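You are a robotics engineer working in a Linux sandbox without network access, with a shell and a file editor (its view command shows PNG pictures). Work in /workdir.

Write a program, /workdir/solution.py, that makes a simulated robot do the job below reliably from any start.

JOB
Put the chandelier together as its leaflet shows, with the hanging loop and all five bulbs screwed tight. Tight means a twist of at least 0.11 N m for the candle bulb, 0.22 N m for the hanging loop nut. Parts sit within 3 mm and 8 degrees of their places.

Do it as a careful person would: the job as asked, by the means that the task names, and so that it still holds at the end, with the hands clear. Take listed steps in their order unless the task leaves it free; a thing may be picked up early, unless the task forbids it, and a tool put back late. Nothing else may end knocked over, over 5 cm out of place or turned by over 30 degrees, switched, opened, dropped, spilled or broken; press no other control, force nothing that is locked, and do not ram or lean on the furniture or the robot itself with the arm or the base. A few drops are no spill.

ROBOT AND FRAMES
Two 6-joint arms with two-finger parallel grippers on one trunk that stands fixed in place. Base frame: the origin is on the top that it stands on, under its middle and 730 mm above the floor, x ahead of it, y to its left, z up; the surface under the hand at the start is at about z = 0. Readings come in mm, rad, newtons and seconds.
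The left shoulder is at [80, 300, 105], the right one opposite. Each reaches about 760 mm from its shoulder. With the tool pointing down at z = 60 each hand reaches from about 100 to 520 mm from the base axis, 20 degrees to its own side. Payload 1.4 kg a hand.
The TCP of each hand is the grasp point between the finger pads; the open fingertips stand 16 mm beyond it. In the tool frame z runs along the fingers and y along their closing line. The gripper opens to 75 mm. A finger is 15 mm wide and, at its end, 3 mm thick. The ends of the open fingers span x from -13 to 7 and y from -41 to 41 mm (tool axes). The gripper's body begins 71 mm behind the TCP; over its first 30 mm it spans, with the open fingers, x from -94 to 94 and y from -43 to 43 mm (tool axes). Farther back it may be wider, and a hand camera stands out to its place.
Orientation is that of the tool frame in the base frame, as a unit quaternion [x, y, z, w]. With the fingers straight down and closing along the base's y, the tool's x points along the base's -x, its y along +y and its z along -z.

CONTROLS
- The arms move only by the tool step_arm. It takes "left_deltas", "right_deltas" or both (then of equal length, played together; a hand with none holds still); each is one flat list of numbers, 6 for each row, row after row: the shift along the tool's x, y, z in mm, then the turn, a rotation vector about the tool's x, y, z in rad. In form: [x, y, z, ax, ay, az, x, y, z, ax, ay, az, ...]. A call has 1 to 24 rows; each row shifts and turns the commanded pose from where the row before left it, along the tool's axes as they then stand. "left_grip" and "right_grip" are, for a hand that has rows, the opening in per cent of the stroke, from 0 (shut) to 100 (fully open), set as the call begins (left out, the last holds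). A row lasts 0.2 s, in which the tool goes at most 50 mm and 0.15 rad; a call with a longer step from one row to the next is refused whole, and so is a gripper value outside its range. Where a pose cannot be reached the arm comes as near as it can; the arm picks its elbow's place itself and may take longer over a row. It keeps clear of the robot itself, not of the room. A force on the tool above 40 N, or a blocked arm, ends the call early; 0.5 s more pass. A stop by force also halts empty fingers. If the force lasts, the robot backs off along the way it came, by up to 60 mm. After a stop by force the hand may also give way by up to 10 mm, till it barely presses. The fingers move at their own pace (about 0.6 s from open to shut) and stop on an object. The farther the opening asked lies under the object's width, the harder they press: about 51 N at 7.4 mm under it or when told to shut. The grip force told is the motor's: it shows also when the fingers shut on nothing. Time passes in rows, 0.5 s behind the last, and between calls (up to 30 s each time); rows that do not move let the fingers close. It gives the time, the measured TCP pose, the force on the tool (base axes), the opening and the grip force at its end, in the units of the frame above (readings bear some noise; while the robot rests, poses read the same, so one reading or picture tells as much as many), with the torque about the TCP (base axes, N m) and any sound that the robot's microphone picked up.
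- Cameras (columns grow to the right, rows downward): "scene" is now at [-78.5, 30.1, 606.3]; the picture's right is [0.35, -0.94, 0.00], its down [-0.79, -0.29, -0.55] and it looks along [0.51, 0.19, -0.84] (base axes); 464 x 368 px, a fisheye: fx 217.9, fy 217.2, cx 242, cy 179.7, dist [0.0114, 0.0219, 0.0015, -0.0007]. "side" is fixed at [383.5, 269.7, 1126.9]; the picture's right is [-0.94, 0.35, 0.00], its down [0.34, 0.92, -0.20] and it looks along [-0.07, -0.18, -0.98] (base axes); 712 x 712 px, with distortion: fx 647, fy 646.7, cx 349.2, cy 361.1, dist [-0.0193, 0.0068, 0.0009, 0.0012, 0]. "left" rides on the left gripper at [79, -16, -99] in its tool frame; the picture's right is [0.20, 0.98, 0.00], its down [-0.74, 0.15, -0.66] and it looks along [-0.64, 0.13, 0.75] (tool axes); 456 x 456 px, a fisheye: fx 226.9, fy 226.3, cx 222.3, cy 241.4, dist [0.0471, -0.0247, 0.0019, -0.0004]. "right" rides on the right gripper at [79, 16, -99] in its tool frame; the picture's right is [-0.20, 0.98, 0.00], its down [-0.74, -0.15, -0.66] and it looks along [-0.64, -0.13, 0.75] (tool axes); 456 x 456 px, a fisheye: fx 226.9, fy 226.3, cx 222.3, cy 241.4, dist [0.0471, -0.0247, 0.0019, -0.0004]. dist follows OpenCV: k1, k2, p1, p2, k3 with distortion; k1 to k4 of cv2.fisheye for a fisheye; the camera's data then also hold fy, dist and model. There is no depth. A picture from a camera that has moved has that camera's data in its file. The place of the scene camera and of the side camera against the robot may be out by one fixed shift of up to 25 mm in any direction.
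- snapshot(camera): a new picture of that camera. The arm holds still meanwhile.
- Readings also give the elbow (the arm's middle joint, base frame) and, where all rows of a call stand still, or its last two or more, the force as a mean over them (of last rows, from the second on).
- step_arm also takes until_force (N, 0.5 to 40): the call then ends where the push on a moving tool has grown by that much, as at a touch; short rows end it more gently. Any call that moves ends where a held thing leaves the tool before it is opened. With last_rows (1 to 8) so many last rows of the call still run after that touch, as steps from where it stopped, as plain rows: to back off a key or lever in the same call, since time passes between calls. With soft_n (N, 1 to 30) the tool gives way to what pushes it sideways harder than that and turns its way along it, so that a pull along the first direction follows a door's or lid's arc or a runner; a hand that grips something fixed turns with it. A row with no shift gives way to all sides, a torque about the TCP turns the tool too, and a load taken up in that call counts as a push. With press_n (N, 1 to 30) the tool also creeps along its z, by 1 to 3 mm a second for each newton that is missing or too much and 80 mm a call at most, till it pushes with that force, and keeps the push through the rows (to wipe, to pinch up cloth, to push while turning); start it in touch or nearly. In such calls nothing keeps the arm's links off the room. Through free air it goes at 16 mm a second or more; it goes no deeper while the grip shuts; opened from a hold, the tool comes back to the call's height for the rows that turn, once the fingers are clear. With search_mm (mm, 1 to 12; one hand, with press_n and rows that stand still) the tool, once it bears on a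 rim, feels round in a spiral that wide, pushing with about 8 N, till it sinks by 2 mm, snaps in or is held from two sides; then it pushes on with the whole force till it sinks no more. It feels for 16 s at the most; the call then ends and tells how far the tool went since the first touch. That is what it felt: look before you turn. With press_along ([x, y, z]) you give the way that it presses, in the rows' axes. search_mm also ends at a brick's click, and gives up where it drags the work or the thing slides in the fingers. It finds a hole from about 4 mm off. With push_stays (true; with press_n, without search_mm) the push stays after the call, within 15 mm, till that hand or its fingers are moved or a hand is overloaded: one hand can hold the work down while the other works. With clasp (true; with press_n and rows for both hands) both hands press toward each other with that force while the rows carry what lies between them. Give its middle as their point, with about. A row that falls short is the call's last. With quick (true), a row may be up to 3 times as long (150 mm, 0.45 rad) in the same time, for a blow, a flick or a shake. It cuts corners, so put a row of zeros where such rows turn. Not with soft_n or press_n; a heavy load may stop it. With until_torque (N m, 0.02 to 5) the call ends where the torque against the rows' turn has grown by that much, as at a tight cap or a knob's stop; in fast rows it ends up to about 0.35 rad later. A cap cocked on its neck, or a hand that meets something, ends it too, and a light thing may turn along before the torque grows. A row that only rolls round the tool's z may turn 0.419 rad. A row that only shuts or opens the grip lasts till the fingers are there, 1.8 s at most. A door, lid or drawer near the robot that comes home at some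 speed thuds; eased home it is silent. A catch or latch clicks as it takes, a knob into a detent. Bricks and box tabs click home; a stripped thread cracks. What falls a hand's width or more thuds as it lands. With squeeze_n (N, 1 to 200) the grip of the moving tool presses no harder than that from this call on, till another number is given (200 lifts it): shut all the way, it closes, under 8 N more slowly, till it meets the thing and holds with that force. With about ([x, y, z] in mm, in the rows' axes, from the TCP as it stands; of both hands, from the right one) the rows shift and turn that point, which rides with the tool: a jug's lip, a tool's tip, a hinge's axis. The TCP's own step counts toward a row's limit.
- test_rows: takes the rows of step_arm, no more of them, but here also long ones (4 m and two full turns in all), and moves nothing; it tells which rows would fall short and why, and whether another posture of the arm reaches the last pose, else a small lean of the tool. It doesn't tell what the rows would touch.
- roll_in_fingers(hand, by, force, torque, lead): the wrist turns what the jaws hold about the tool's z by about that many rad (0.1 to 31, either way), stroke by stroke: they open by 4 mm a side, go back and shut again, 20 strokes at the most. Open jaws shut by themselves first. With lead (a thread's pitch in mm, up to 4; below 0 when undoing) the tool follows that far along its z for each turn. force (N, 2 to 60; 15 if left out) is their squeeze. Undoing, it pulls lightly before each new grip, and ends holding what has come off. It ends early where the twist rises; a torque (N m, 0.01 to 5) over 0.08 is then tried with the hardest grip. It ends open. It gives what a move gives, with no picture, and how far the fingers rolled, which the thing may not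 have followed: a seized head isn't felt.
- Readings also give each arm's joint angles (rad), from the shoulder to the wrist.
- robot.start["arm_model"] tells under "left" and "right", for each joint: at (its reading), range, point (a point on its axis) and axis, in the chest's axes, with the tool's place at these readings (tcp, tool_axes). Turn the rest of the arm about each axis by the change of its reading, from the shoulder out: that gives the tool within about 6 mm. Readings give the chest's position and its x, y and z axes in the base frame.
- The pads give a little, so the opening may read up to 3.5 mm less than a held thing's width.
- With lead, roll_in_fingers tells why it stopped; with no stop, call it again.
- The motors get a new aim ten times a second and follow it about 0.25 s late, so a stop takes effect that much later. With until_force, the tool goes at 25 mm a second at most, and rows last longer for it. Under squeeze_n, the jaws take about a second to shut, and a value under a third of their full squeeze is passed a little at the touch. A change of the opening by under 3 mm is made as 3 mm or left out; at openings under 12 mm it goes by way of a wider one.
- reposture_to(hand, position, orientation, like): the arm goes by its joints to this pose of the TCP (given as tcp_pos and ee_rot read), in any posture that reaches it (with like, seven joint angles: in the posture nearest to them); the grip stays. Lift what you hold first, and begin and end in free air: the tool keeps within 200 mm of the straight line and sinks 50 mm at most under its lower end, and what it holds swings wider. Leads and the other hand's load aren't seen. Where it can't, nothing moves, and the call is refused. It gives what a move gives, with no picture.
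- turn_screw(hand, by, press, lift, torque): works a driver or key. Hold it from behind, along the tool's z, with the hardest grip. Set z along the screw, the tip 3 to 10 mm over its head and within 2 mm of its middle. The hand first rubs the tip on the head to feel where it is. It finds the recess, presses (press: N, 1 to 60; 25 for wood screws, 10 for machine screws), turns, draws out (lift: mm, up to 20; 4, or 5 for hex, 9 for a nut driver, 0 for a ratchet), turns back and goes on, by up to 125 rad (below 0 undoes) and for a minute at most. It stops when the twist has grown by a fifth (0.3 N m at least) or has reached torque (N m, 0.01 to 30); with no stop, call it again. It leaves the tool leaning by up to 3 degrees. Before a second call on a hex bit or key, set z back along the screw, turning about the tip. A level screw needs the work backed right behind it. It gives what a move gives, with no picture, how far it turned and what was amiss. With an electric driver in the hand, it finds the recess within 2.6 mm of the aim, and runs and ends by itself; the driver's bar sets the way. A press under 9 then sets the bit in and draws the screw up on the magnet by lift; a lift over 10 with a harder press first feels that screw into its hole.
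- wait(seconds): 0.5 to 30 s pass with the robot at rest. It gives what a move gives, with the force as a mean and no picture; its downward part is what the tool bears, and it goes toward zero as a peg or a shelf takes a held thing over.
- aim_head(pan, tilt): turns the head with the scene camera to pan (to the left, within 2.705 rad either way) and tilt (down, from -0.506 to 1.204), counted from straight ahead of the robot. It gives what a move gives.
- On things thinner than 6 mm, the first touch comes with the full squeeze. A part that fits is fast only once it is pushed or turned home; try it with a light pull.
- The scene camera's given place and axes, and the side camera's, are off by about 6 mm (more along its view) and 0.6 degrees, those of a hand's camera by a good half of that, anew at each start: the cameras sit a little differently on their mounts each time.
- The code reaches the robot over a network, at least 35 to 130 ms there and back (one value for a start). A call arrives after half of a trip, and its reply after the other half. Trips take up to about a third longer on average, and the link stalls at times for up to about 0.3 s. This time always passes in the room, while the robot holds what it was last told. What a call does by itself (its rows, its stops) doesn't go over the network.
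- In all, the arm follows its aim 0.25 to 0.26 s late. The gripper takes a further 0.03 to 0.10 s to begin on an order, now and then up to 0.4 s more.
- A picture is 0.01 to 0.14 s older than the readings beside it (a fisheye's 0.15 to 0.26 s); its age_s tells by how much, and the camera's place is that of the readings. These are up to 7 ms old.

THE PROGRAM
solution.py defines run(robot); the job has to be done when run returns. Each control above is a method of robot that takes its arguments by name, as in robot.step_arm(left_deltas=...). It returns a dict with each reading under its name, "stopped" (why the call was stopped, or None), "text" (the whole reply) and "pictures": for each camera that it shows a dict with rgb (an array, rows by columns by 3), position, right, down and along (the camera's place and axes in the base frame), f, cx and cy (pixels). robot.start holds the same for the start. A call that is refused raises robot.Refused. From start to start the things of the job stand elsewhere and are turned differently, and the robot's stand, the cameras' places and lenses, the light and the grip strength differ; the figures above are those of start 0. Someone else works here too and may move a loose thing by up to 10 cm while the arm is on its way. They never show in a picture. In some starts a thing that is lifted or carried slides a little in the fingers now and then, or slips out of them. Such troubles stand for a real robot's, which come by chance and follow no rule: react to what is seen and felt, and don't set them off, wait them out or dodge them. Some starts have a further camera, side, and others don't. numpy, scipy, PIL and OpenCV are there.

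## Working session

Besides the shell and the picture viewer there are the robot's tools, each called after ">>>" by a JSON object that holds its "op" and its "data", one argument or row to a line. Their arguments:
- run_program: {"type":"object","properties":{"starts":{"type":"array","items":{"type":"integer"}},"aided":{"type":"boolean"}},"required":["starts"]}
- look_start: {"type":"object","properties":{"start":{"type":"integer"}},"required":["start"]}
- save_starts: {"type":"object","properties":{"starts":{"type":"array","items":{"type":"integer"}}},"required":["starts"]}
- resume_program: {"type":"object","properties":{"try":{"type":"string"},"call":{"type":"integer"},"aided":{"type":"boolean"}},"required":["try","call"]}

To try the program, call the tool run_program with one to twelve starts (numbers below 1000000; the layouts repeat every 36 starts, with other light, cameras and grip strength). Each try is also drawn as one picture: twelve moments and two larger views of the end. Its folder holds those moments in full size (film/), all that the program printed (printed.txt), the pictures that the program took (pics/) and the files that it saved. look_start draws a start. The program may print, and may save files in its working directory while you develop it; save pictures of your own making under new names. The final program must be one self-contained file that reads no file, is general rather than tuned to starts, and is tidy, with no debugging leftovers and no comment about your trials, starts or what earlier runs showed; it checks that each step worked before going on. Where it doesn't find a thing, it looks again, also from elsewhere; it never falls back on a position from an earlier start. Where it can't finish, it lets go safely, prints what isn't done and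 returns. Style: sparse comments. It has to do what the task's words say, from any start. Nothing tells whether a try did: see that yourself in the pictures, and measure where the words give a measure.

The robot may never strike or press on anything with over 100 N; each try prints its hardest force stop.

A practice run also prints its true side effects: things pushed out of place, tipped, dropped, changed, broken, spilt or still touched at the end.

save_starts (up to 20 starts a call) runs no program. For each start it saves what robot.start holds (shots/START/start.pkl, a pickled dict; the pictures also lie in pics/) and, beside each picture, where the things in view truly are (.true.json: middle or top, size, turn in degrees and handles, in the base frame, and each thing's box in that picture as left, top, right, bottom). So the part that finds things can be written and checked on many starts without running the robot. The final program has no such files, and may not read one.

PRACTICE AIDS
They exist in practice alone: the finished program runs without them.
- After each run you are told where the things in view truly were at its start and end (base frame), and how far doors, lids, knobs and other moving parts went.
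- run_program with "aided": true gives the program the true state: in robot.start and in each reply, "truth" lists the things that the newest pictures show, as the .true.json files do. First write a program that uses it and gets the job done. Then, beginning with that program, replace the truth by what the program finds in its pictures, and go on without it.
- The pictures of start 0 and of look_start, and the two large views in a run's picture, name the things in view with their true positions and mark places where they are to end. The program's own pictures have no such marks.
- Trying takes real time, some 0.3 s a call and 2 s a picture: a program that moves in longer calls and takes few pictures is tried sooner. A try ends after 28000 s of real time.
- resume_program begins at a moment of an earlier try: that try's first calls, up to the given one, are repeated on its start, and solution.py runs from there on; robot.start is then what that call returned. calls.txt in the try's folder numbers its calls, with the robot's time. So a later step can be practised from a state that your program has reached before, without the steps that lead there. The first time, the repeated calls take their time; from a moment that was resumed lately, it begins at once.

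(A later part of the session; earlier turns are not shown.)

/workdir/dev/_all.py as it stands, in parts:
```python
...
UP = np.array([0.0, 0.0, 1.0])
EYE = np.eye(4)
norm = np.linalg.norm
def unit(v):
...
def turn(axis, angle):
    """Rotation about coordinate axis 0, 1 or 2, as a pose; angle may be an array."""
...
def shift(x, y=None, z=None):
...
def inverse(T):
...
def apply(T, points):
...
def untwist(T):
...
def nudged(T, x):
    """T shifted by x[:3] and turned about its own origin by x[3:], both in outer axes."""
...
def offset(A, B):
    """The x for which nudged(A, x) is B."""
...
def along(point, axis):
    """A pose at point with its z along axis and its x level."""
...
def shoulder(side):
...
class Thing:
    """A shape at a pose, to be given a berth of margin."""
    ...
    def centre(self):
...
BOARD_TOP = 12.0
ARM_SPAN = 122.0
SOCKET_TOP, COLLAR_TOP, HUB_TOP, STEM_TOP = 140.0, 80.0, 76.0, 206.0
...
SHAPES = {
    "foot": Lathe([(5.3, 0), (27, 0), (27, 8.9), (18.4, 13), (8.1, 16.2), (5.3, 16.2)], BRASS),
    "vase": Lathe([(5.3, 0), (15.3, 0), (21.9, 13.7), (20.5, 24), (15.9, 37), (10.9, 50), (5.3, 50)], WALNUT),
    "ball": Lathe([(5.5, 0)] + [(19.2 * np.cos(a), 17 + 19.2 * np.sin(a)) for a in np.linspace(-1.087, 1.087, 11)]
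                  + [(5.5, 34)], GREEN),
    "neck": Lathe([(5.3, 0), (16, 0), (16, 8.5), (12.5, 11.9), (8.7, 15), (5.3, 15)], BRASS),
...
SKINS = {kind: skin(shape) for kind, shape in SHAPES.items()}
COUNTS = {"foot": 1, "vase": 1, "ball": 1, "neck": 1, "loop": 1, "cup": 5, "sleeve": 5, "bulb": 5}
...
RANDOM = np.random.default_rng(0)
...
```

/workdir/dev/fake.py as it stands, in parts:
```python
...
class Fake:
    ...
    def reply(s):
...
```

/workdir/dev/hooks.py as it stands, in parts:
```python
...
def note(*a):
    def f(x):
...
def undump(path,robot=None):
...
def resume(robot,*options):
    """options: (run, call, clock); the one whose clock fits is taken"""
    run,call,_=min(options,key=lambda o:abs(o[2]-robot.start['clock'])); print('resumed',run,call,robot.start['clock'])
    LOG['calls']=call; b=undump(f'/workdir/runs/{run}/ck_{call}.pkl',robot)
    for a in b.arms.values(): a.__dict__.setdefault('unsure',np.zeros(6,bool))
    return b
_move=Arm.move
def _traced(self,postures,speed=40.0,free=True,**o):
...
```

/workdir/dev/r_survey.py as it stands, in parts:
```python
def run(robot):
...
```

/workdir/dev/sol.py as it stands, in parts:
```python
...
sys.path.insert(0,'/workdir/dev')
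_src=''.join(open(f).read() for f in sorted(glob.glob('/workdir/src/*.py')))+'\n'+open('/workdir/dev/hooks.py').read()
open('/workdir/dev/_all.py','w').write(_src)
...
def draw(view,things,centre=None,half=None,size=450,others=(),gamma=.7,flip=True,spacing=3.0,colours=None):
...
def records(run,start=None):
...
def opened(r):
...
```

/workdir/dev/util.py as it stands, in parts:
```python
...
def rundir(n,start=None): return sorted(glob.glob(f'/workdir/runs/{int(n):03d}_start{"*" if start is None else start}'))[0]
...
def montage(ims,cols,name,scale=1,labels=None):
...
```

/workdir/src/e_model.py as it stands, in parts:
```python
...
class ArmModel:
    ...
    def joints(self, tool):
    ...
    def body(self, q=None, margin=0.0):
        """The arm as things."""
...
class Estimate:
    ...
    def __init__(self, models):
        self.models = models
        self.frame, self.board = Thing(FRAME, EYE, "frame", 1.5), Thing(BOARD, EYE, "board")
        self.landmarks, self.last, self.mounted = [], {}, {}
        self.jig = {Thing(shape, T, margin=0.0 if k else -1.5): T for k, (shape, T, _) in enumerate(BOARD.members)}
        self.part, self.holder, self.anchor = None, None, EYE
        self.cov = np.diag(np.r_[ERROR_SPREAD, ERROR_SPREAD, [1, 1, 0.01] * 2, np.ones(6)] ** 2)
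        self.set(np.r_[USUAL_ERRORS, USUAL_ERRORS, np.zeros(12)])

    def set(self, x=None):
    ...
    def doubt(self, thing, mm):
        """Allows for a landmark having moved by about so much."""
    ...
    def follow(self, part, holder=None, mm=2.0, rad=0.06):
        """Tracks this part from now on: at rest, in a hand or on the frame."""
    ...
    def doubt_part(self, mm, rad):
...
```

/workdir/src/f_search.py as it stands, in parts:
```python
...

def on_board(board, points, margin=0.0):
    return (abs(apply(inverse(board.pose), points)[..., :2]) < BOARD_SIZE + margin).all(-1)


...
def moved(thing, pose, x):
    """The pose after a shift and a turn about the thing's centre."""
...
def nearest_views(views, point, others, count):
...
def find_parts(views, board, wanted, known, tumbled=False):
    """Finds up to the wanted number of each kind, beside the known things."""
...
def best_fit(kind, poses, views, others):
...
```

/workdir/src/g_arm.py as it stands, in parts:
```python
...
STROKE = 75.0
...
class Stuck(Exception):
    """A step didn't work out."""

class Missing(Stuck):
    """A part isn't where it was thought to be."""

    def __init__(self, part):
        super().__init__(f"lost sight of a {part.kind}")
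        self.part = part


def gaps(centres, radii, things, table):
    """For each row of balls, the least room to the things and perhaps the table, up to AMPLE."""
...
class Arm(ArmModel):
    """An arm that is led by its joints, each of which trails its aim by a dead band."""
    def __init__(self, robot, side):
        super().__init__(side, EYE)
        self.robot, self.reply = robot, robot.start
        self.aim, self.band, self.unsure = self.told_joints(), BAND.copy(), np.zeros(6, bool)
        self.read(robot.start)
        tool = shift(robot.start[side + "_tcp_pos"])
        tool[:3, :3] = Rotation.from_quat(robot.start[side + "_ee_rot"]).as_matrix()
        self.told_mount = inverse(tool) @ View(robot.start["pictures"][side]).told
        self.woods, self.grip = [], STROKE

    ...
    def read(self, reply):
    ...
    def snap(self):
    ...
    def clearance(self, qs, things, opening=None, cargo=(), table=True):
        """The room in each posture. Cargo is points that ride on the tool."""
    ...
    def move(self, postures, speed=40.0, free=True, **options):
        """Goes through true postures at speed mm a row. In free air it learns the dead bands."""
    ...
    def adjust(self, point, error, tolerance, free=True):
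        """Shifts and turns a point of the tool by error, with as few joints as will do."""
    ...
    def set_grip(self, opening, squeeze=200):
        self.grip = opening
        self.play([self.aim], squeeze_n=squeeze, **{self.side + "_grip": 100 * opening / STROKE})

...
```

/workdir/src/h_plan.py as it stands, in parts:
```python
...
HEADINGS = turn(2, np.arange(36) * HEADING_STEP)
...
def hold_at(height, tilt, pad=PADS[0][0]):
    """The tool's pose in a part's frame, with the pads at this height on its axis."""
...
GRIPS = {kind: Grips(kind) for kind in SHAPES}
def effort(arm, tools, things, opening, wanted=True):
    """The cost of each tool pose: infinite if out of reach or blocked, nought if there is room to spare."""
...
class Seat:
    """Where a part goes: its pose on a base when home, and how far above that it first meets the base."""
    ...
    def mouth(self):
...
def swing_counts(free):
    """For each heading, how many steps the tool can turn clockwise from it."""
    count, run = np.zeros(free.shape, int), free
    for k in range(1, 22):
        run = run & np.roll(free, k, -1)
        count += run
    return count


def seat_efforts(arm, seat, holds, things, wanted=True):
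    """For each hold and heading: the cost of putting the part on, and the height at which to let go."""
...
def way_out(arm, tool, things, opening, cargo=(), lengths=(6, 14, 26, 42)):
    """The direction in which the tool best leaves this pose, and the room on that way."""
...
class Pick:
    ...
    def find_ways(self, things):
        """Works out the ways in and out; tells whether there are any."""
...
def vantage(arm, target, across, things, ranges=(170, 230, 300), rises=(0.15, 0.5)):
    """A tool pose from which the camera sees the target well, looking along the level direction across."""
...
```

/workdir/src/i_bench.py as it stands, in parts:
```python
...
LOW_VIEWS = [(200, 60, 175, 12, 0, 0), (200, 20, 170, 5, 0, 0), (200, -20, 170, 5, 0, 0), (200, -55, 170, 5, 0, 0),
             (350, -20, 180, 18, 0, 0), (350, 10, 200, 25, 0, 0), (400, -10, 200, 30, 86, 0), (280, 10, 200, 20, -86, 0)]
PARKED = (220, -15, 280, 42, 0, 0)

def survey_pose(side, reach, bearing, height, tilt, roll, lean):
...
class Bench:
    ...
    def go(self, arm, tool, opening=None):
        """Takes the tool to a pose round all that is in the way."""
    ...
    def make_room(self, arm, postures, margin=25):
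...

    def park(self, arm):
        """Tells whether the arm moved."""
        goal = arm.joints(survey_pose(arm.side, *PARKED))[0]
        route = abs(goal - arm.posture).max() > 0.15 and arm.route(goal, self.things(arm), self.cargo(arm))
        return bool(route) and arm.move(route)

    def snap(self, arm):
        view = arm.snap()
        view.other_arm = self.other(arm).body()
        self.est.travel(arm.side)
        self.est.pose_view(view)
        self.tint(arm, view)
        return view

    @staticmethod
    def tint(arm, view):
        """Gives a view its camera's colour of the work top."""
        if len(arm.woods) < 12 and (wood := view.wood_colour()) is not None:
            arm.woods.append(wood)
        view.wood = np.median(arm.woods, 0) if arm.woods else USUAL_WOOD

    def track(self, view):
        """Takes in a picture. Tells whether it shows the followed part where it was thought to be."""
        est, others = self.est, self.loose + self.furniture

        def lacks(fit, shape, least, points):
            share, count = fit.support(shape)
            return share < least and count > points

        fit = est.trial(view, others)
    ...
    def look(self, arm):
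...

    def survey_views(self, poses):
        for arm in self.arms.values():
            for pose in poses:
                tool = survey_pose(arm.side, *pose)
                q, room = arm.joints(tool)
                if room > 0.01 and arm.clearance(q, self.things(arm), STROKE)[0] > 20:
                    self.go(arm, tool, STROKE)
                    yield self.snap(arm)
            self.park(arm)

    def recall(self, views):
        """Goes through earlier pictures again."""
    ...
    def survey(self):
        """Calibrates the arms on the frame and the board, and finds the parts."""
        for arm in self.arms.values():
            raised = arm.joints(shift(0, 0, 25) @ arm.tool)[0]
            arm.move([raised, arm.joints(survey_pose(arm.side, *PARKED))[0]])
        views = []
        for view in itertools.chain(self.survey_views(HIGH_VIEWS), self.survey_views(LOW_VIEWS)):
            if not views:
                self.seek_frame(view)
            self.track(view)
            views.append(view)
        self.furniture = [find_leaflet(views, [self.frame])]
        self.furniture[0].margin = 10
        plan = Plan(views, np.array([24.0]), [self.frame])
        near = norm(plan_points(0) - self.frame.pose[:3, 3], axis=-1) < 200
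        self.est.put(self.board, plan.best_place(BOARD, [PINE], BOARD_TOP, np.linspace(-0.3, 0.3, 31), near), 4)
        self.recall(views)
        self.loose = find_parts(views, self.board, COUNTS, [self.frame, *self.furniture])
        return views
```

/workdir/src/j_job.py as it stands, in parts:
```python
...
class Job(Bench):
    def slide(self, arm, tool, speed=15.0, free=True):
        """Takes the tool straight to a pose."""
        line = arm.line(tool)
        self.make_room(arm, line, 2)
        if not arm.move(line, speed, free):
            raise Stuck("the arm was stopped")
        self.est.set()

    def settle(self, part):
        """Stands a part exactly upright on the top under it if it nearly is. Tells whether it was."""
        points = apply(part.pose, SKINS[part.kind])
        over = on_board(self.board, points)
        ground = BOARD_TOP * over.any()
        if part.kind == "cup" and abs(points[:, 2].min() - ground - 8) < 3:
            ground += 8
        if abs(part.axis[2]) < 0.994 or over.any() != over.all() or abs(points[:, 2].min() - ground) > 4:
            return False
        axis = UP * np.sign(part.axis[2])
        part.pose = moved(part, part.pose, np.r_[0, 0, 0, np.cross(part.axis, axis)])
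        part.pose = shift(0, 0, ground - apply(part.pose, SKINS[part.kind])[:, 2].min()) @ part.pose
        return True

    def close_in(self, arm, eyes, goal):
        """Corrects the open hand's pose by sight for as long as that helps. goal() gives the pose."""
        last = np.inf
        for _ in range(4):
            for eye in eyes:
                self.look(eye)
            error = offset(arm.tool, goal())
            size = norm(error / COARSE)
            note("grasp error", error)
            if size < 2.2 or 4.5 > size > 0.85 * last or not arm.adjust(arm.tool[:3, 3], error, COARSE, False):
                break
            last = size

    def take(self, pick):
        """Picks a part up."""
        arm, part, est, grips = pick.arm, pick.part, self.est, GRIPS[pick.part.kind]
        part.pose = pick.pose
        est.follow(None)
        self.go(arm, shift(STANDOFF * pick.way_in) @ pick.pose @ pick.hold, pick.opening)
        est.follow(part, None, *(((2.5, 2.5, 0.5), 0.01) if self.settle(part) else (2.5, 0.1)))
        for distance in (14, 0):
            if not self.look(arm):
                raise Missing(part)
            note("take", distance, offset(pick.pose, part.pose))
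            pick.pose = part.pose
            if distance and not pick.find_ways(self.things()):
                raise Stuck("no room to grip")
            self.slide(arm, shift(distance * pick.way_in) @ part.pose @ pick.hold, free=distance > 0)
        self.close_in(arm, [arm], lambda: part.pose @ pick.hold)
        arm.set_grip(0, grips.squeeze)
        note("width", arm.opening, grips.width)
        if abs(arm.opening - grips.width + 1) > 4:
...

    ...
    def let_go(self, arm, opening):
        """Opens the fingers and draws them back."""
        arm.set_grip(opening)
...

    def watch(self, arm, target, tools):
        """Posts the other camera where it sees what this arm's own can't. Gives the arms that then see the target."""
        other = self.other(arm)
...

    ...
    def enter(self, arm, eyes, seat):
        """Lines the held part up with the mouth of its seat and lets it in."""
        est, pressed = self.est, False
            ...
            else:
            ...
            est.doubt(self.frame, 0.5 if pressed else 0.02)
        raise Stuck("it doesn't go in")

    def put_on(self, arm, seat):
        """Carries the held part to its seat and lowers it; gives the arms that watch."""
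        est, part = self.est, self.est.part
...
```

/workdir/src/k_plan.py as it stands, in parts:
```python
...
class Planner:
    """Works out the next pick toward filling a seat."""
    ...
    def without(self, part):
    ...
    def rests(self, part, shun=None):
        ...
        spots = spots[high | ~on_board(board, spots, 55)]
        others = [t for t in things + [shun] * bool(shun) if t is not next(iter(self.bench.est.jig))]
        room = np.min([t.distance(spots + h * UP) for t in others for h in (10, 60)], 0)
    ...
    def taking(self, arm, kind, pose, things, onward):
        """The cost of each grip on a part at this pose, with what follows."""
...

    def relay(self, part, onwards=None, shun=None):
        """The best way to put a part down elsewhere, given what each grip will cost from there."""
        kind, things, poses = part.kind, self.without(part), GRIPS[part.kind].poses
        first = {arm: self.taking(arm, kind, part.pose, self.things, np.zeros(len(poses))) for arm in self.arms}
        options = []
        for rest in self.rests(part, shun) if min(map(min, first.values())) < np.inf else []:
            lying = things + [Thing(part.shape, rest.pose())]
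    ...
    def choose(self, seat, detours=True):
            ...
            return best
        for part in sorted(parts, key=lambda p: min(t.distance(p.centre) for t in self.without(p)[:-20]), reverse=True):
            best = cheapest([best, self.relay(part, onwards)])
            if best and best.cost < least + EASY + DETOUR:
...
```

```bash
cd /workdir && rm src/j_job.py && cat > src/j_hands.py <<'E'


# ---------------------------------------------------------------- taking, placing and screwing

STANDOFF = 42.0
FINE = np.array([0.35, 0.35, 1.0, 0.012, 0.012, 0.1])
COARSE = np.array([0.7, 0.7, 0.7, 0.03, 0.03, 0.03])

# Per screwed kind: the height of the grip for turning, the squeeze and the twist for tightening.
TURNING = {"bulb": (43, 30, 0.16), "loop": (19, 50, 0.3)}
LEAD = 2.4 / (2 * np.pi)
NEARLY_HOME = 0.9


class Hands(Bench):

    def slide(self, arm, tool, speed=15.0, free=True):
        """Takes the tool straight to a pose."""
        line = arm.line(tool)
        self.make_room(arm, line, 2)
        done = arm.move(line, speed, free)
        self.est.set()
        if not done:
            raise Stuck("the arm was stopped")

    def settle(self, part):
        """Stands a part exactly upright on the top under it if it nearly is. Tells whether it was."""
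        points = apply(part.pose, SKINS[part.kind])
        over = on_board(self.board, points)
        ground = BOARD_TOP * over.any()
        if part.kind == "cup" and abs(points[:, 2].min() - ground - 8) < 3:
            ground += 8
        if abs(part.axis[2]) < 0.994 or over.any() != over.all() or abs(points[:, 2].min() - ground) > 4:
            return False
        axis = UP * np.sign(part.axis[2])
        part.pose = moved(part, part.pose, np.r_[0, 0, 0, np.cross(part.axis, axis)])
        part.pose = shift(0, 0, ground - apply(part.pose, SKINS[part.kind])[:, 2].min()) @ part.pose
        return True

    def close_in(self, arm, goal):
        """Corrects the open hand's pose by sight for as long as that helps. goal() gives the pose."""
        last = np.inf
        for _ in range(4):
            self.look(arm)
            error = offset(arm.tool, goal())
            size = norm(error / COARSE)
            note("grasp error", error)
            if size < 2.2 or 4.5 > size > 0.85 * last or not arm.adjust(arm.tool[:3, 3], error, COARSE, False):
                break
            last = size

    def take(self, pick):
        """Picks a part up."""
        arm, part, est, grips = pick.arm, pick.part, self.est, GRIPS[pick.part.kind]
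        part.pose = pick.pose
        est.follow(None)
        self.go(arm, shift(STANDOFF * pick.way_in) @ pick.pose @ pick.hold, pick.opening)
        est.follow(part, None, *(((2.5, 2.5, 0.5), 0.01) if self.settle(part) else (2.5, 0.1)))
        for distance in (14, 0):
            if not self.look(arm):
                raise Stuck(f"the {part.kind} isn't where it was")
            note("take", distance, offset(pick.pose, part.pose))
            pick.pose = part.pose
            if distance and not pick.find_ways(self.things()):
                raise Stuck("no room to grip")
            self.slide(arm, shift(distance * pick.way_in) @ part.pose @ pick.hold, free=distance > 0)
        self.close_in(arm, lambda: part.pose @ pick.hold)
        arm.set_grip(0, grips.squeeze)
        note("width", arm.opening, grips.width)
        if abs(arm.opening - grips.width + 1) > 4:
            raise Stuck("the grip missed")
        self.loose.remove(part)
        part.pose = shift(-arm.tool[:3, 1] * apply(inverse(arm.tool) @ part.pose, part.shape.centre)[1]) @ part.pose
        est.follow(part, arm.side, 1.0, 0.06)
        self.slide(arm, shift(STANDOFF * pick.way_up) @ arm.tool)
        self.check_hold(arm, [arm])
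        note("in hand", untwist(inverse(pick.hold) @ inverse(part.pose) @ arm.tool))

    def holds(self, arm):
        return self.est.holder == arm.side and arm.opening > min(GRIPS[self.est.part.kind].width - 10, 20)

    def check_hold(self, arm, eyes):
        if not any([self.look(eye) for eye in eyes]) or not self.holds(arm):
            raise Stuck(f"the {self.est.part.kind} has slipped")

    def let_go(self, arm, opening):
        """Opens the fingers and draws them back."""
        arm.set_grip(opening)
        way, _ = way_out(arm, arm.tool, self.things(), opening)
        self.slide(arm, shift(STANDOFF * way) @ arm.tool, 20)

    def watch(self, arm, target, tools):
        """Posts the other camera where it sees what this arm's own can't. Gives the arms that then see the target."""
        other = self.other(arm)
        sight = target - (tools[0] @ arm.mount)[:3, 3]
        things = self.things() + [t for q in arm.joints(np.array(tools))[0] for t in arm.body(q, 8)]
        tool = vantage(other, target, unit(np.cross(UP, sight)), things + arm.body(margin=8))
        route = tool is not None and other.route(other.joints(tool)[0], self.things(other))
        if not route:
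            self.park(other)
            return [arm]
        if norm(offset(other.tool, tool)) > 1:
            other.move(route)
        note("watch", norm(target - (tool @ other.mount)[:3, 3]))
        return [other, arm]

    def misfit(self, goal):
        """The shift and turn that bring the followed part to a pose, apart from a turn about its axis."""
        part = self.est.part
        return np.r_[goal[:3, 3] - part.pose[:3, 3], np.cross(part.axis, goal[:3, 2])]

    def height(self, seat):
        return -self.misfit(seat.pose())[2]

    def bring(self, arm, goal, speed, free):
        """Takes the held part straight to a pose."""
        part = self.est.part
        self.slide(arm, nudged(part.pose, self.misfit(goal)) @ inverse(part.pose) @ arm.tool, speed, free)

    def enter(self, arm, eyes, seat):
        """Lines the held part up with the mouth of its seat and lets it in."""
        est, pressed = self.est, False
        for _ in range(30):
            self.check_hold(arm, eyes)
            error = self.misfit(seat.mouth)
            height, aside, lean = -error[2], norm(error[:2]), norm(error[3:])
            note("enter", error[:3], error[3:5] * 1000, est.x[72:75])
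            if height < -2.3 and aside < 2.5:
                return
            if pressed or height < 0.3:
                want = 2.5
            elif height < 4.5 and aside < 0.55 and lean < 0.035:
                want = -5.5
            else:
                want = np.clip(height, 1.5, 2.5) if height < 12 else 7.0
            goal = seat.pose(seat.depth + want)
            if want > 0 and height < 12 and not arm.adjust(est.part.pose[:3, 3], self.misfit(goal), FINE, height > 1.5):
                want = -5.5
            pressed = want < 0
            if pressed or height >= 12:
                self.bring(arm, seat.pose(seat.depth + want), 8 if pressed else 15, not pressed)
            est.doubt_part(*((0.5, 0.03) if pressed else (0.05, 0.002)))
            est.doubt(self.frame, 0.5 if pressed else 0.02)
        raise Stuck("it doesn't go in")

    def put_on(self, arm, seat):
        """Carries the held part to its seat and lowers it; gives the arms that watch."""
        est, part = self.est, self.est.part
        hold = inverse(part.pose) @ arm.tool
        cost, release = (x[0] for x in seat_efforts(arm, seat, hold[None], self.things()))
        k = cost.argmin()
        if cost[k] == np.inf:
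            raise Stuck("it is held the wrong way")
        tools = [seat.pose(height) @ HEADINGS[k] @ hold for height in (seat.depth + 20, release[k])]
        note("put on", cost[k], "release", release[k])
        self.go(arm, tools[0])
        est.doubt_part(0.4, 0.02)
        eyes = self.watch(arm, seat.mouth[:3, 3], tools) if seat.base is self.frame else [arm]
        if not seat.depth:
            self.check_hold(arm, eyes)
            self.bring(arm, seat.pose(-1), 8, False)
            return eyes
        self.enter(arm, eyes, seat)
        height = seat.depth
        while height > release[k] + 2 and not seat.screwed:
            height = max(release[k], height - 45)
            self.bring(arm, seat.pose(height), 10, False)
            est.doubt_part(0.5, 0.03)
            est.doubt(self.frame, 1.0)
            seen = [self.look(eye) for eye in eyes]
            note("lower", height, self.misfit(seat.pose(height)) * [1, 1, 1, 1e3, 1e3, 0], seen, est.x[72:75])
        return eyes

    def put_down(self, arm, rest):
        est, part = self.est, self.est.part
        self.put_on(arm, rest)
        est.follow(None)
        self.loose.append(part)
        self.let_go(arm, GRIPS[part.kind].openings[0])
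        est.follow(part, None, 2.5, 0.15)
        if not self.look(arm):
            raise Stuck(f"the {part.kind} has rolled away")
        note("put down", offset(rest.pose(), part.pose))
        est.follow(None)

    def mount(self, arm, seat):
        """Puts the held part on the frame and sees that it has come home."""
        est, part = self.est, self.est.part
        eyes = self.put_on(arm, seat)
        if seat.screwed:
            return self.screw(arm, seat)
        est.follow(None)
        self.fix(part, seat)
        self.let_go(arm, GRIPS[seat.kind].openings[-1])
        del est.mounted[part]
        est.doubt(self.frame, 1.0)
        est.follow(part, "frame", (0.6, 0.6, 1.5), 0.03)
        seen = [self.look(eye) for eye in eyes]
        note("seated", self.misfit(seat.pose()), seen)
        if not any(seen) or norm(self.misfit(seat.pose())[:3]) > 2.8:
            raise Stuck("it hasn't come home")
        est.follow(None)
        self.fix(part, seat)

    def fix(self, part, seat):
        self.est.mounted[part] = seat.local
        self.est.set()

    def swings(self, arm, seat, tilts, headings):
        """Tool poses for turning the followed part."""
        return seat.pose(max(self.height(seat), 0)) @ turn(2, headings) @ hold_at(TURNING[seat.kind][0], tilts)

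    def best_swing(self, arm, seat):
        """The longest clockwise stroke that an arm has on the followed part: its angle, tilt and first heading."""
        tilts, headings = np.radians(np.arange(20, 76, 5)), np.arange(72) * np.pi / 36
        tools = self.swings(arm, seat, tilts[:, None], headings)
        cost = effort(arm, tools, self.things() + self.other(arm).body(self.parking(self.other(arm))), 52)
        angles = swing_counts(cost < 4) * np.pi / 36
        if seat.kind == "loop":
            # The fingers have to meet either the nut or both sides of the ring.
            angles[abs(abs(tools[..., :3, 1] @ self.est.part.pose[:3, 0]) - 0.56) < 0.23] = 0
        i, j = np.unravel_index((angles - 0.02 * np.minimum(cost, 99) - 0.1 * abs(tilts[:, None] - 0.85)).argmax(), cost.shape)
        return angles[i, j], tilts[i], headings[j]

    def regrip(self, arm, seat, may_swap):
        """Takes a new hold for turning; gives the arm that has it."""
        est, opening = self.est, 54
        options = {a: self.best_swing(a, seat) for a in self.arms.values() if a is arm or may_swap}
        new = max(options, key=lambda a: options[a][0] * (1.35 if a is arm else 1))
        angle, tilt, heading = options[new]
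        note("regrip", new.side, np.degrees(options[new]))
        if angle < 0.3:
            raise Stuck("no room to turn it")
        way = None
        if arm:
            arm.set_grip(opening)
            now = inverse(seat.pose()) @ arm.tool
            first = np.arccos(-now[2, 2]), heading - (heading - np.arctan2(-now[0, 1], now[1, 1]) + 1.5) % (2 * np.pi) + 1.5
            way = self.swings(arm, seat, *np.linspace(first, (tilt, heading), 20).T)
        if new is arm and effort(arm, way[2:], self.things(arm), opening).max() < np.inf:
            arm.move(arm.joints(way)[0], 13)
        else:
            tool = self.swings(new, seat, tilt, heading)
            self.loose.append(est.part)
            try:
                if arm:
                    self.let_go(arm, opening)
                self.park(self.other(new))
                way, _ = way_out(new, tool, self.things(), opening)
                self.go(new, shift(STANDOFF * way) @ tool, opening)
            finally:
                self.loose.remove(est.part)
            for distance in (14, 0):
                self.look(new)
                self.slide(new, shift(distance * way) @ self.swings(new, seat, tilt, heading))
        est.doubt(self.frame, 0.5)
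        est.doubt_part(0.2, 0.02)
        self.close_in(new, lambda: self.swings(new, seat, tilt, heading))
        new.set_grip(0, self.squeeze(seat))
        note("width", new.opening)
        if new.opening < 15:
            raise Stuck(f"the {seat.kind} has come off")
        return new

    def squeeze(self, seat):
        return TURNING[seat.kind][1] if self.height(seat) < 3 else GRIPS[seat.kind].squeeze

    def room_to_turn(self, arm, seat):
        axis, angles = seat.pose(), np.arange(1, 40) * 0.08
        cost = effort(arm, axis @ turn(2, -angles) @ inverse(axis) @ arm.tool, self.things(arm), arm.opening + 4)
        return 0.08 * np.argmax(np.r_[cost, 99] > 6)

    def stroke(self, arm, seat, angle, speed, sink=0.0, **options):
        """Turns the gripped part clockwise. Gives whether it went all the way, and how far the frame came along."""
        est, part, start, yaw = self.est, self.est.part, arm.tool, self.frame.pose
        share, axis = np.linspace(0, 1, int(angle / 0.12) + 2)[1:], seat.pose()
        tools = shift(0, 0, -(LEAD * angle + sink) * share) @ axis @ turn(2, -angle * share) @ inverse(axis) @ start
        done = arm.move(arm.joints(tools)[0], speed, False, **options)
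        turned = -offset(start, arm.tool)[5]
        part.pose = shift(0, 0, -np.clip(self.height(seat), 0, LEAD * max(turned, 0))) @ part.pose @ turn(2, -turned)
        est.follow(part, "frame", (0.3, 0.3, 0.4), (0.02, 0.02, 0.15))
        est.doubt(self.frame, 3.0)
        seen = self.look(arm)
        dragged = -offset(yaw, self.frame.pose)[5]
        note("stroke", done, "%.0f/%.0f" % (np.degrees(turned), np.degrees(angle)), "height", self.height(seat), "dragged",
             np.degrees(dragged), seen, self.misfit(seat.pose())[:2], est.x[72:75], arm.reply[arm.side + "_moment"], arm.opening)
        return done, dragged

    def screw(self, arm, seat):
        """Turns the followed part home and tightens it. arm holds it, if any does."""
        est, part, twist_limit = self.est, self.est.part, TURNING[seat.kind][2]
        est.follow(part, "frame", 0.4, 0.03)
        if arm:
            self.park(self.other(arm))
        total, idle, resisted = 0.0, 0.0, False
        for _ in range(200):
            room = self.room_to_turn(arm, seat) if arm else 0
            if room < 0.25:
                arm = self.regrip(arm, seat, arm is None or total > 2.5)
                room = max(self.room_to_turn(arm, seat), 0.25)
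            height = self.height(seat)
            free = (height - NEARLY_HOME) / LEAD
            if free > 0.3:
                self.stroke(arm, seat, min(room, free), 13, 0.5 if total else 2.0)
                total += min(room, free)
                if total * LEAD > seat.depth - height + 4:
                    raise Stuck("the thread doesn't take")
                continue
            if arm.squeeze < self.squeeze(seat):
                arm.set_grip(0, self.squeeze(seat))
            angle = 0.12 if resisted else min(room, 0.3)
            done, dragged = self.stroke(arm, seat, angle, 3, until_torque=twist_limit)
            if dragged > 0.04 or resisted and not done:
                break
            resisted, idle = not done, idle + angle
            if idle > 9:
                raise Stuck("it doesn't get tight")
        est.follow(None)
        self.fix(part, seat)
        est.mounted[part] = seat.local @ turn(2, offset(seat.pose(), part.pose)[5])
        self.let_go(arm, 54)
E
cat > src/l_job.py <<'E'


# ---------------------------------------------------------------- the job

INSPECTED = ("foot", "vase", "ball", "neck", "loop")


class Job(Hands):

    def seats(self):
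        """The places of the parts, in the leaflet's order."""
        out, z = [], HUB_TOP
        for kind in INSPECTED:
            out.append(Seat(kind, self.frame, shift(0, 0, z), STEM_TOP - z))
            z += SKINS[kind][:, 2].max()
        spots = [apply(turn(2, k * 0.4 * np.pi), (ARM_SPAN, 0, 0)) for k in range(5)]
        spots.sort(key=lambda p: -apply(self.frame.pose, p)[0])
        for kind, z in (("cup", COLLAR_TOP), ("sleeve", COLLAR_TOP + 2.7), ("bulb", SOCKET_TOP - 11)):
            out += [Seat(kind, self.frame, shift(x, y, z), SOCKET_TOP - z) for x, y, _ in spots]
        return out

    def close_ups(self, target):
        """Two pictures of a spot from different sides."""
        self.est.follow(None)
        arm, views = self.arms["left" if target[1] > 0 else "right"], []
        self.park(self.other(arm))
        for side in (-0.8, 0.8):
            across = apply(turn(2, side), unit((target - shoulder(arm.side)) * [1, 1, 0]))
            tool = vantage(arm, target + 10 * UP, across, self.things(arm), (120, 160, 220), (0.7, 1.2, 2))
            if tool is not None:
                self.go(arm, tool, STROKE)
                views.append(self.snap(arm))
                self.track(views[-1])
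        return views

    def inspect(self, part):
        """Makes out from close by how a part lies."""
        views, others = self.close_ups(part.centre), self.things(without=part)
        if not views:
            return
        score, found = best_fit(part.kind, [part.pose] + all_attitudes(part), views, others)
        note("inspect", part.kind, score, offset(part.pose, found.pose), np.degrees(np.arccos(found.axis[2])))
        if score < 0.2:
            self.loose.remove(part)
            raise Stuck(f"the {part.kind} isn't where it was")
        part.pose = found.pose

    def take_stock(self):
        """Looks over the work top anew for the parts that aren't on the frame."""
        self.est.follow(None)
        views = list(self.survey_views(LOW_VIEWS + FAR_VIEWS, 1.0))
        self.recall(views)
        self.find_loose(views, True)

    def find_on(self, seat):
        """Looks whether a part is on its seat already, and if so follows it."""
        views = self.close_ups(apply(seat.pose(), SHAPES[seat.kind].centre))
        spins = turn(2, np.arange(4 if seat.kind == "loop" else 1) * np.pi / 4)
        poses = [seat.pose(height) @ R for height in np.arange(0, seat.depth, 7) for R in spins]
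        score, part = best_fit(seat.kind, poses, views, self.things())
        note("find on", score, offset(seat.pose(), part.pose))
        if score > 0.25 and norm(offset(seat.pose(), part.pose)[:2]) < 4:
            self.est.follow(part, "frame", 0.5, 0.02)
            return part
        return None

    def free_hands(self):
        """Puts down what is held and takes both hands out of the way."""
        est = self.est
        for arm in self.arms.values():
            if self.holds(arm):
                self.set_aside(arm)
        est.follow(None)
        for arm in self.arms.values():
            opening = max(arm.opening, min(arm.opening + 14, STROKE), 40)
            if arm.clearance(arm.posture, self.things(), opening)[0] < 20 or arm.grip == 0:
                self.let_go(arm, opening)
        for arm in self.arms.values():
            self.park(arm)

    def set_aside(self, arm):
        part = self.est.part
        hold = inverse(part.pose) @ arm.tool
        rests = {rest: seat_efforts(arm, rest, hold[None], self.things())[0].min() for rest in Planner(self).rests(part)}
        self.slide(arm, shift(0, 0, 15) @ arm.tool, 10, False)
        self.put_down(arm, min(rests, key=rests.get))

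    def fill(self, seat):
        """Gets a part onto a seat, by way of other places if need be."""
        for detours in (True, True, True, False, False):
            parts = [p for p in self.loose if p.kind == seat.kind]
            if not parts:
                raise Stuck(f"no {seat.kind} in sight")
            if seat.kind in INSPECTED:
                self.inspect(parts[0])
            pick = Planner(self).choose(seat, detours)
            note("PICK", pick.part.kind, pick.arm.side, pick.cost, "direct" if pick.seat is seat else "relay",
                 pick.part.centre, np.degrees(np.arctan2(pick.hold[2, 0], -pick.hold[2, 2])))
            self.take(pick)
            if pick.seat is seat:
                return self.mount(pick.arm, seat)
            self.put_down(pick.arm, pick.seat)
        raise Stuck("no good grip")
E
python3 - <<'E'
def sub(f,a,b,n=1):
    s=open(f).read(); assert s.count(a)>=1,(f,a); open(f,'w').write(s.replace(a,b) if n==0 else s.replace(a,b,n))
sub('src/g_arm.py','''class Missing(Stuck):
    """A part isn't where it was thought to be."""

    def __init__(self, part):
        super().__init__(f"lost sight of a {part.kind}")
        self.part = part


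''','')
sub('src/g_arm.py','self.woods, self.grip = [], STROKE','self.woods, self.grip, self.squeeze = [], STROKE, 200')
sub('src/g_arm.py','        self.grip = opening\n','        self.grip, self.squeeze = opening, squeeze\n')
sub('src/h_plan.py','''    count, run = np.zeros(free.shape, int), free
    for k in range(1, 22):''','''    count, run = np.zeros(free.shape, int), free
    for k in range(1, free.shape[-1] // 2 + 4):''')
sub('src/e_model.py','Thing(shape, T, margin=0.0 if k else -1.5): T','Thing(shape, T, *(("peg", 0.0) if k else ("slab", -1.5))): T')
sub('src/k_plan.py','if t is not next(iter(self.bench.est.jig))]','if t.kind != "slab"]')
sub('src/k_plan.py','''        for part in sorted(parts, key=lambda p: min(t.distance(p.centre) for t in self.without(p)[:-20]), reverse=True):
''','''        for part in sorted(parts, key=lambda p: min(map(min, self.first_grips(p).values()))):
''')
sub('src/k_plan.py','''    def relay(self, part,''','''    def first_grips(self, part):
        return {arm: self.taking(arm, part.kind, part.pose, self.things, 0 * GRIPS[part.kind].costs) for arm in self.arms}

    def relay(self, part,''')
sub('src/k_plan.py','''        first = {arm: self.taking(arm, kind, part.pose, self.things, np.zeros(len(poses))) for arm in self.arms}
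        options = []
''','''        first, options = self.first_grips(part), []
''')
sub('src/i_bench.py','''    def park(self, arm):
        """Tells whether the arm moved."""
        goal = arm.joints(survey_pose(arm.side, *PARKED))[0]
''','''    @staticmethod
    def parking(arm):
        return arm.joints(survey_pose(arm.side, *PARKED))[0]

    def park(self, arm):
        """Tells whether the arm moved."""
        goal = self.parking(arm)
''')
sub('src/i_bench.py','arm.move([raised, arm.joints(survey_pose(arm.side, *PARKED))[0]])','arm.move([raised, self.parking(arm)])')
sub('src/i_bench.py','''    def survey_views(self, poses):
        for arm in self.arms.values():
            for pose in poses:
                tool = survey_pose(arm.side, *pose)
''','''    def survey_views(self, poses, scatter=0.0):
        for arm in self.arms.values():
            for pose in poses:
                tool = survey_pose(arm.side, *(pose + scatter * RANDOM.normal(0, (25, 8, 4, 2, 8, 8))))
''')
sub('src/i_bench.py','''        self.loose = find_parts(views, self.board, COUNTS, [self.frame, *self.furniture])
        return views''','''        self.find_loose(views, False)
        return views

    def find_loose(self, views, tumbled):
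        """Keeps the loose parts that still show in these views, and searches for the others."""
        known = [self.frame, *self.furniture, *self.est.mounted]
        for part in list(self.loose):
            others = known + [p for p in self.loose if p is not part]
            score, found = best_fit(part.kind, [part.pose], nearest_views(views, part.centre, others, 4), others)
            part.pose = found.pose
            if score < 0.33:
                self.loose.remove(part)
        known += self.loose
        wanted = {kind: count - sum(t.kind == kind for t in known) for kind, count in COUNTS.items()}
        self.loose += find_parts(views, self.board, {k: n for k, n in wanted.items() if n > 0}, known, tumbled)''')
sub('src/i_bench.py','PARKED = ','FAR_VIEWS = [(430, 5, 220, 35, 0, 0), (430, -30, 200, 30, 0, 0), (420, 35, 320, 55, 0, 0)]\nPARKED = ')
sub('src/f_search.py','''def on_board(''','''def all_attitudes(part):
    """The part's pose with its axis in all directions."""
    rise = np.linspace(1, 0 if part.kind == "ball" else -1, 40)
    axes = np.stack([np.sqrt(1 - rise ** 2) * f(2.4 * np.arange(40)) for f in (np.cos, np.sin)] + [rise], 1)
    return [along(part.centre, axis) @ turn(2, np.pi / 2) @ shift(-part.shape.centre) for axis in axes]


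def on_board(''')
sub('dev/hooks.py',"""    for a in b.arms.values(): a.__dict__.setdefault('unsure',np.zeros(6,bool))
""","""    fixup(b,run)
""")
sub('dev/hooks.py',"_move=Arm.move","""def fixup(b,run):
    for a in b.arms.values(): a.__dict__.setdefault('unsure',np.zeros(6,bool)); a.__dict__.setdefault('squeeze',200)
    if int(run[:3])<20:
        for p in b.loose:
            if p.kind=='loop': p.pose=p.pose@turn(2,-np.pi/2)
        for k,t in enumerate(b.est.jig): t.kind='peg' if k else 'slab'
    return b
_move=Arm.move""")
E
cat > dev/t44.py <<'E'
from rep import *
def theta(hold): return np.degrees(np.arctan2(hold[2,0],-hold[2,2]))
def job(run,start):
    b=fixup(undump(glob.glob(rundir(run,start)+'/ck_5[345].pkl')[0]),'%03d'%run); return b
def plan_all(b,kinds=None):
    for seat in b.seats():
        line=''; t=time.time(); part=None
        for detours in (True,True,True,False):
            if kinds and seat.kind not in kinds or not any(p.kind==seat.kind for p in b.loose): break
            try: p=Planner(b).choose(seat,detours)
            except Stuck as e: line+=' FAIL '+str(e); break
            line+=' %s%s %.1f t%.0f'%(p.arm.side[0],'' if p.seat is seat else '>'+p.part.kind+('H' if p.seat.depth else 'U' if p.seat.local[2,2]>.9 else 'L'),p.cost,theta(p.hold))
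            if p.seat is seat: part=p.part; break
            p.part.pose=p.seat.pose()
        part=part or next((x for x in b.loose if x.kind==seat.kind),None)
        if part: b.loose.remove(part)
        b.fix(part or Thing(SHAPES[seat.kind],EYE,seat.kind),seat)
        if line: print(seat.kind[:2]+line+' (%.0fs)'%(time.time()-t),end=' | ',flush=True)
    print()
if __name__=='__main__':
    for start in map(int,sys.argv[2:]):
        print('==',start); plan_all(job(int(sys.argv[1]),start))
E
cd dev && (timeout 570 python3 t44.py 19 2 3 4 > /tmp/a.txt 2>&1 & timeout 570 python3 t44.py 19 5 6 7 > /tmp/b.txt 2>&1; wait; cat /tmp/a.txt /tmp/b.txt)
```

```text
== 2
fo l 4.7 t-45 (2s) | va l 0.5 t-53 (1s) | ba r 2.6 t-105 (1s) | ne r 2.1 t-45 (0s) | lo r>bulbH 3.0 t-60 r>bulbL 4.0 t75 FAIL no way to grip it (5s) | cu l 0.3 t-30 (1s) | cu l 0.3 t-23 (1s) | cu l 0.3 t-30 (1s) | cu l 0.3 t-23 (2s) | cu l 0.3 t-23 (2s) | sl l 0.5 t-38 (3s) | sl l 0.5 t-23 (3s) | sl l 0.5 t-45 (3s) | sl l 1.0 t-75 (2s) | sl l 1.0 t-83 (3s) | bu l 2.5 t-53 (0s) | bu r>bulbH 3.1 t45 l 0.1 t-45 (4s) | bu r 0.4 t-53 (0s) | bu r 0.7 t-75 (0s) | bu r>bulbH 3.0 t45 r 0.1 t-38 (4s) | 
== 3
fo r 2.2 t-53 (1s) | va r 0.8 t-53 (1s) | ba r 0.3 t-45 (1s) | ne l 2.8 t-30 (1s) | lo r>bulbH 4.6 t-60 FAIL no way to grip it (2s) | cu l 0.3 t-38 (1s) | cu l 0.3 t-23 (2s) | cu l 0.3 t-30 (2s) | cu l 0.3 t-15 (2s) | cu l 0.3 t-23 (2s) | sl r 0.5 t-53 (5s) | sl l 0.5 t-23 (5s) | sl r 0.5 t-30 (4s) | sl l 0.5 t-23 (3s) | sl l 1.1 t-90 (3s) | bu r 2.6 t-60 (0s) | bu l 1.9 t-75 (0s) | bu r 0.3 t-60 (1s) | bu r 4.0 t-60 (0s) | bu r>bulbH 3.0 t37 r 0.1 t-38 (5s) | 
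== 4
fo r 5.0 t-45 (3s) | va r 0.7 t-53 (1s) | ba r 0.0 t-90 (1s) | ne r 2.5 t-45 (1s) | lo r 4.5 t-83 (0s) | cu l 0.3 t-30 (2s) | cu l 0.3 t-38 (1s) | cu l 0.3 t-23 (2s) | cu l 0.3 t-30 (2s) | cu l 0.3 t-23 (2s) | sl l 0.5 t-30 (4s) | sl r 0.5 t-53 (3s) | sl l 0.5 t-23 (4s) | sl l 0.5 t-30 (4s) | sl l 1.4 t60 (3s) | bu r>bulbH 3.4 t52 l 0.1 t-53 (4s) | bu r>bulbH 3.2 t45 r 0.1 t-53 (4s) | bu r>bulbH 3.3 t52 l 0.1 t-53 (4s) | bu r 3.5 t-98 (0s) | bu FAIL no way to grip it (0s) | 
== 5
fo l 3.2 t-53 (1s) | va r 0.7 t-53 (1s) | ba r 1.0 t-45 (1s) | ne l 2.3 t-30 (1s) | lo FAIL no way to grip it (0s) | cu l 0.3 t-38 (1s) | cu l 0.3 t-30 (1s) | cu l 0.3 t-15 (1s) | cu l 0.3 t-15 (2s) | cu l 0.3 t-15 (1s) | sl r 0.5 t-53 (4s) | sl r 0.5 t-30 (5s) | sl l 0.5 t-23 (4s) | sl r 0.5 t-45 (4s) | sl l 0.5 t-23 (3s) | bu r 3.5 t-60 (0s) | bu r 0.3 t-53 (1s) | bu r>bulbH 3.7 t-68 l 0.1 t-45 (3s) | bu r 1.0 t-68 (1s) | bu r 2.2 t-90 (0s) | 
== 6
fo l 3.7 t-53 (1s) | va l 1.3 t-45 (1s) | ba r 0.4 t-38 (1s) | ne l 5.7 t-53 (1s) | lo r>loopL 6.9 t-120 r 2.3 t-83 (2s) | cu l 0.3 t-45 (1s) | cu l 0.3 t-30 (2s) | cu l 1.9 t-45 (1s) | cu l 0.3 t-23 (1s) | cu l 0.3 t-30 (2s) | sl r 0.5 t-45 (2s) | sl l 0.5 t-30 (4s) | sl r 0.5 t-30 (3s) | sl l 0.5 t-23 (4s) | sl l 0.6 t-68 (3s) | bu r 4.5 t-60 (0s) | bu r>bulbL 3.9 t-83 l 0.5 t-68 (3s) | bu r 2.5 t-75 (0s) | bu r>bulbH 3.1 t45 r 0.1 t-53 (4s) | bu r>bulbH 3.6 t60 r 0.1 t-30 (4s) | 
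== 7
fo r 5.1 t-45 (3s) | va l 1.2 t-45 (1s) | ba r 0.5 t-45 (1s) | ne l 3.7 t-30 (1s) | lo r>loopL 7.5 t105 r 2.4 t-83 (2s) | cu l 0.3 t-30 (1s) | cu l 0.3 t-30 (2s) | cu l 0.3 t30 (2s) | cu l 0.3 t-15 (2s) | cu l 0.3 t30 (1s) | sl l 0.5 t-30 (5s) | sl l 0.5 t-30 (6s) | sl l 0.5 t-23 (5s) | sl r 0.5 t-60 (6s) | sl l 0.6 t-53 (4s) | bu l 6.0 t-60 (0s) | bu r 1.7 t-98 (0s) | bu r>bulbH 3.8 t52 l 0.0 t-38 (3s) | bu r 1.5 t-90 (0s) | bu r 4.7 t-75 (3s) | 
```

```bash
cd /workdir && sed -i 's/first = np.arccos(-now\[2, 2\]), heading/first = np.arctan2(-now[2, 0], -now[2, 2]), heading/' src/j_hands.py && cat > dev/t45.py <<'E'
from t44 import *
ims=[];lab=[]
for start in (2,3,5,6,7,8,9,11,12,13):
    b=job(19,start); p=next(p for p in b.loose if p.kind=='loop'); P=Planner(b)
    R=records(19,start); n=R[-1]['n']; V=[opened(r) for r in R if r['n']==n]
    v=nearest_views(V,p.centre,[b.frame],1)[0]
    ims.append(draw(v,[p],p.centre,70,size=300,spacing=5)); lab.append(str(start))
    f=P.first_grips(p); P.things=[t for t in P.things if t not in b.loose or t is p]; g=P.first_grips(p)
    print(start,p.centre.round(),'axis',p.axis,'normal',p.pose[:3,0],'low %.1f'%apply(p.pose,SKINS['loop'])[:,2].min(),on_board(b.board,p.centre),[round(min(x),1) for x in f.values()],[round(min(x),1) for x in g.values()])
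montage(ims,5,'a',labels=lab)
E
cd dev && python3 t45.py
```

```text
2 [ 462. -110.   24.] axis [ 0.24  0.93 -0.29] normal [-0.08 -0.28 -0.96] low 13.1 True [np.float64(inf), np.float64(inf)] [np.float64(inf), np.float64(inf)]
3 [ 187. -335.   12.] axis [-0.65  0.76  0.03] normal [ 0.19  0.21 -0.96] low -1.2 False [np.float64(inf), np.float64(inf)] [np.float64(inf), np.float64(inf)]
5 [ 476. -139.   23.] axis [-0.92  0.31 -0.26] normal [ 0.23 -0.15 -0.96] low 12.6 True [np.float64(inf), np.float64(inf)] [np.float64(inf), np.float64(inf)]
6 [ 527. -183.   23.] axis [ 0.31  0.9  -0.29] normal [-0.09 -0.28 -0.96] low 12.7 True [np.float64(inf), np.float64(1.3)] [np.float64(inf), np.float64(1.3)]
7 [ 513. -312.   22.] axis [-0.96  0.01 -0.29] normal [ 0.29  0.   -0.96] low 11.8 True [np.float64(inf), np.float64(1.8)] [np.float64(inf), np.float64(1.8)]
8 [ 375. -559.   10.] axis [ 0.87  0.43 -0.24] normal [-0.24 -0.06 -0.97] low -1.1 False [np.float64(inf), np.float64(4.8)] [np.float64(inf), np.float64(4.8)]
9 [ 401. -371.   10.] axis [-0.95 -0.16 -0.26] normal [ 0.25  0.07 -0.97] low -0.5 False [np.float64(inf), np.float64(1.4)] [np.float64(inf), np.float64(1.4)]
11 [ 328. -216.   24.] axis [-0.15 -0.99  0.  ] normal [ 0.01 -0.   -1.  ] low 11.8 True [np.float64(inf), np.float64(0.7)] [np.float64(inf), np.float64(0.7)]
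12 [ 365. -282.   23.] axis [-0.52 -0.8  -0.3 ] normal [ 0.18  0.24 -0.95] low 11.8 True [np.float64(inf), np.float64(inf)] [np.float64(inf), np.float64(inf)]
13 [ 137. -435.   10.] axis [-0.94  0.21 -0.28] normal [ 0.28 -0.03 -0.96] low -0.0 False [np.float64(inf), np.float64(1.6)] [np.float64(inf), np.float64(1.6)]
```

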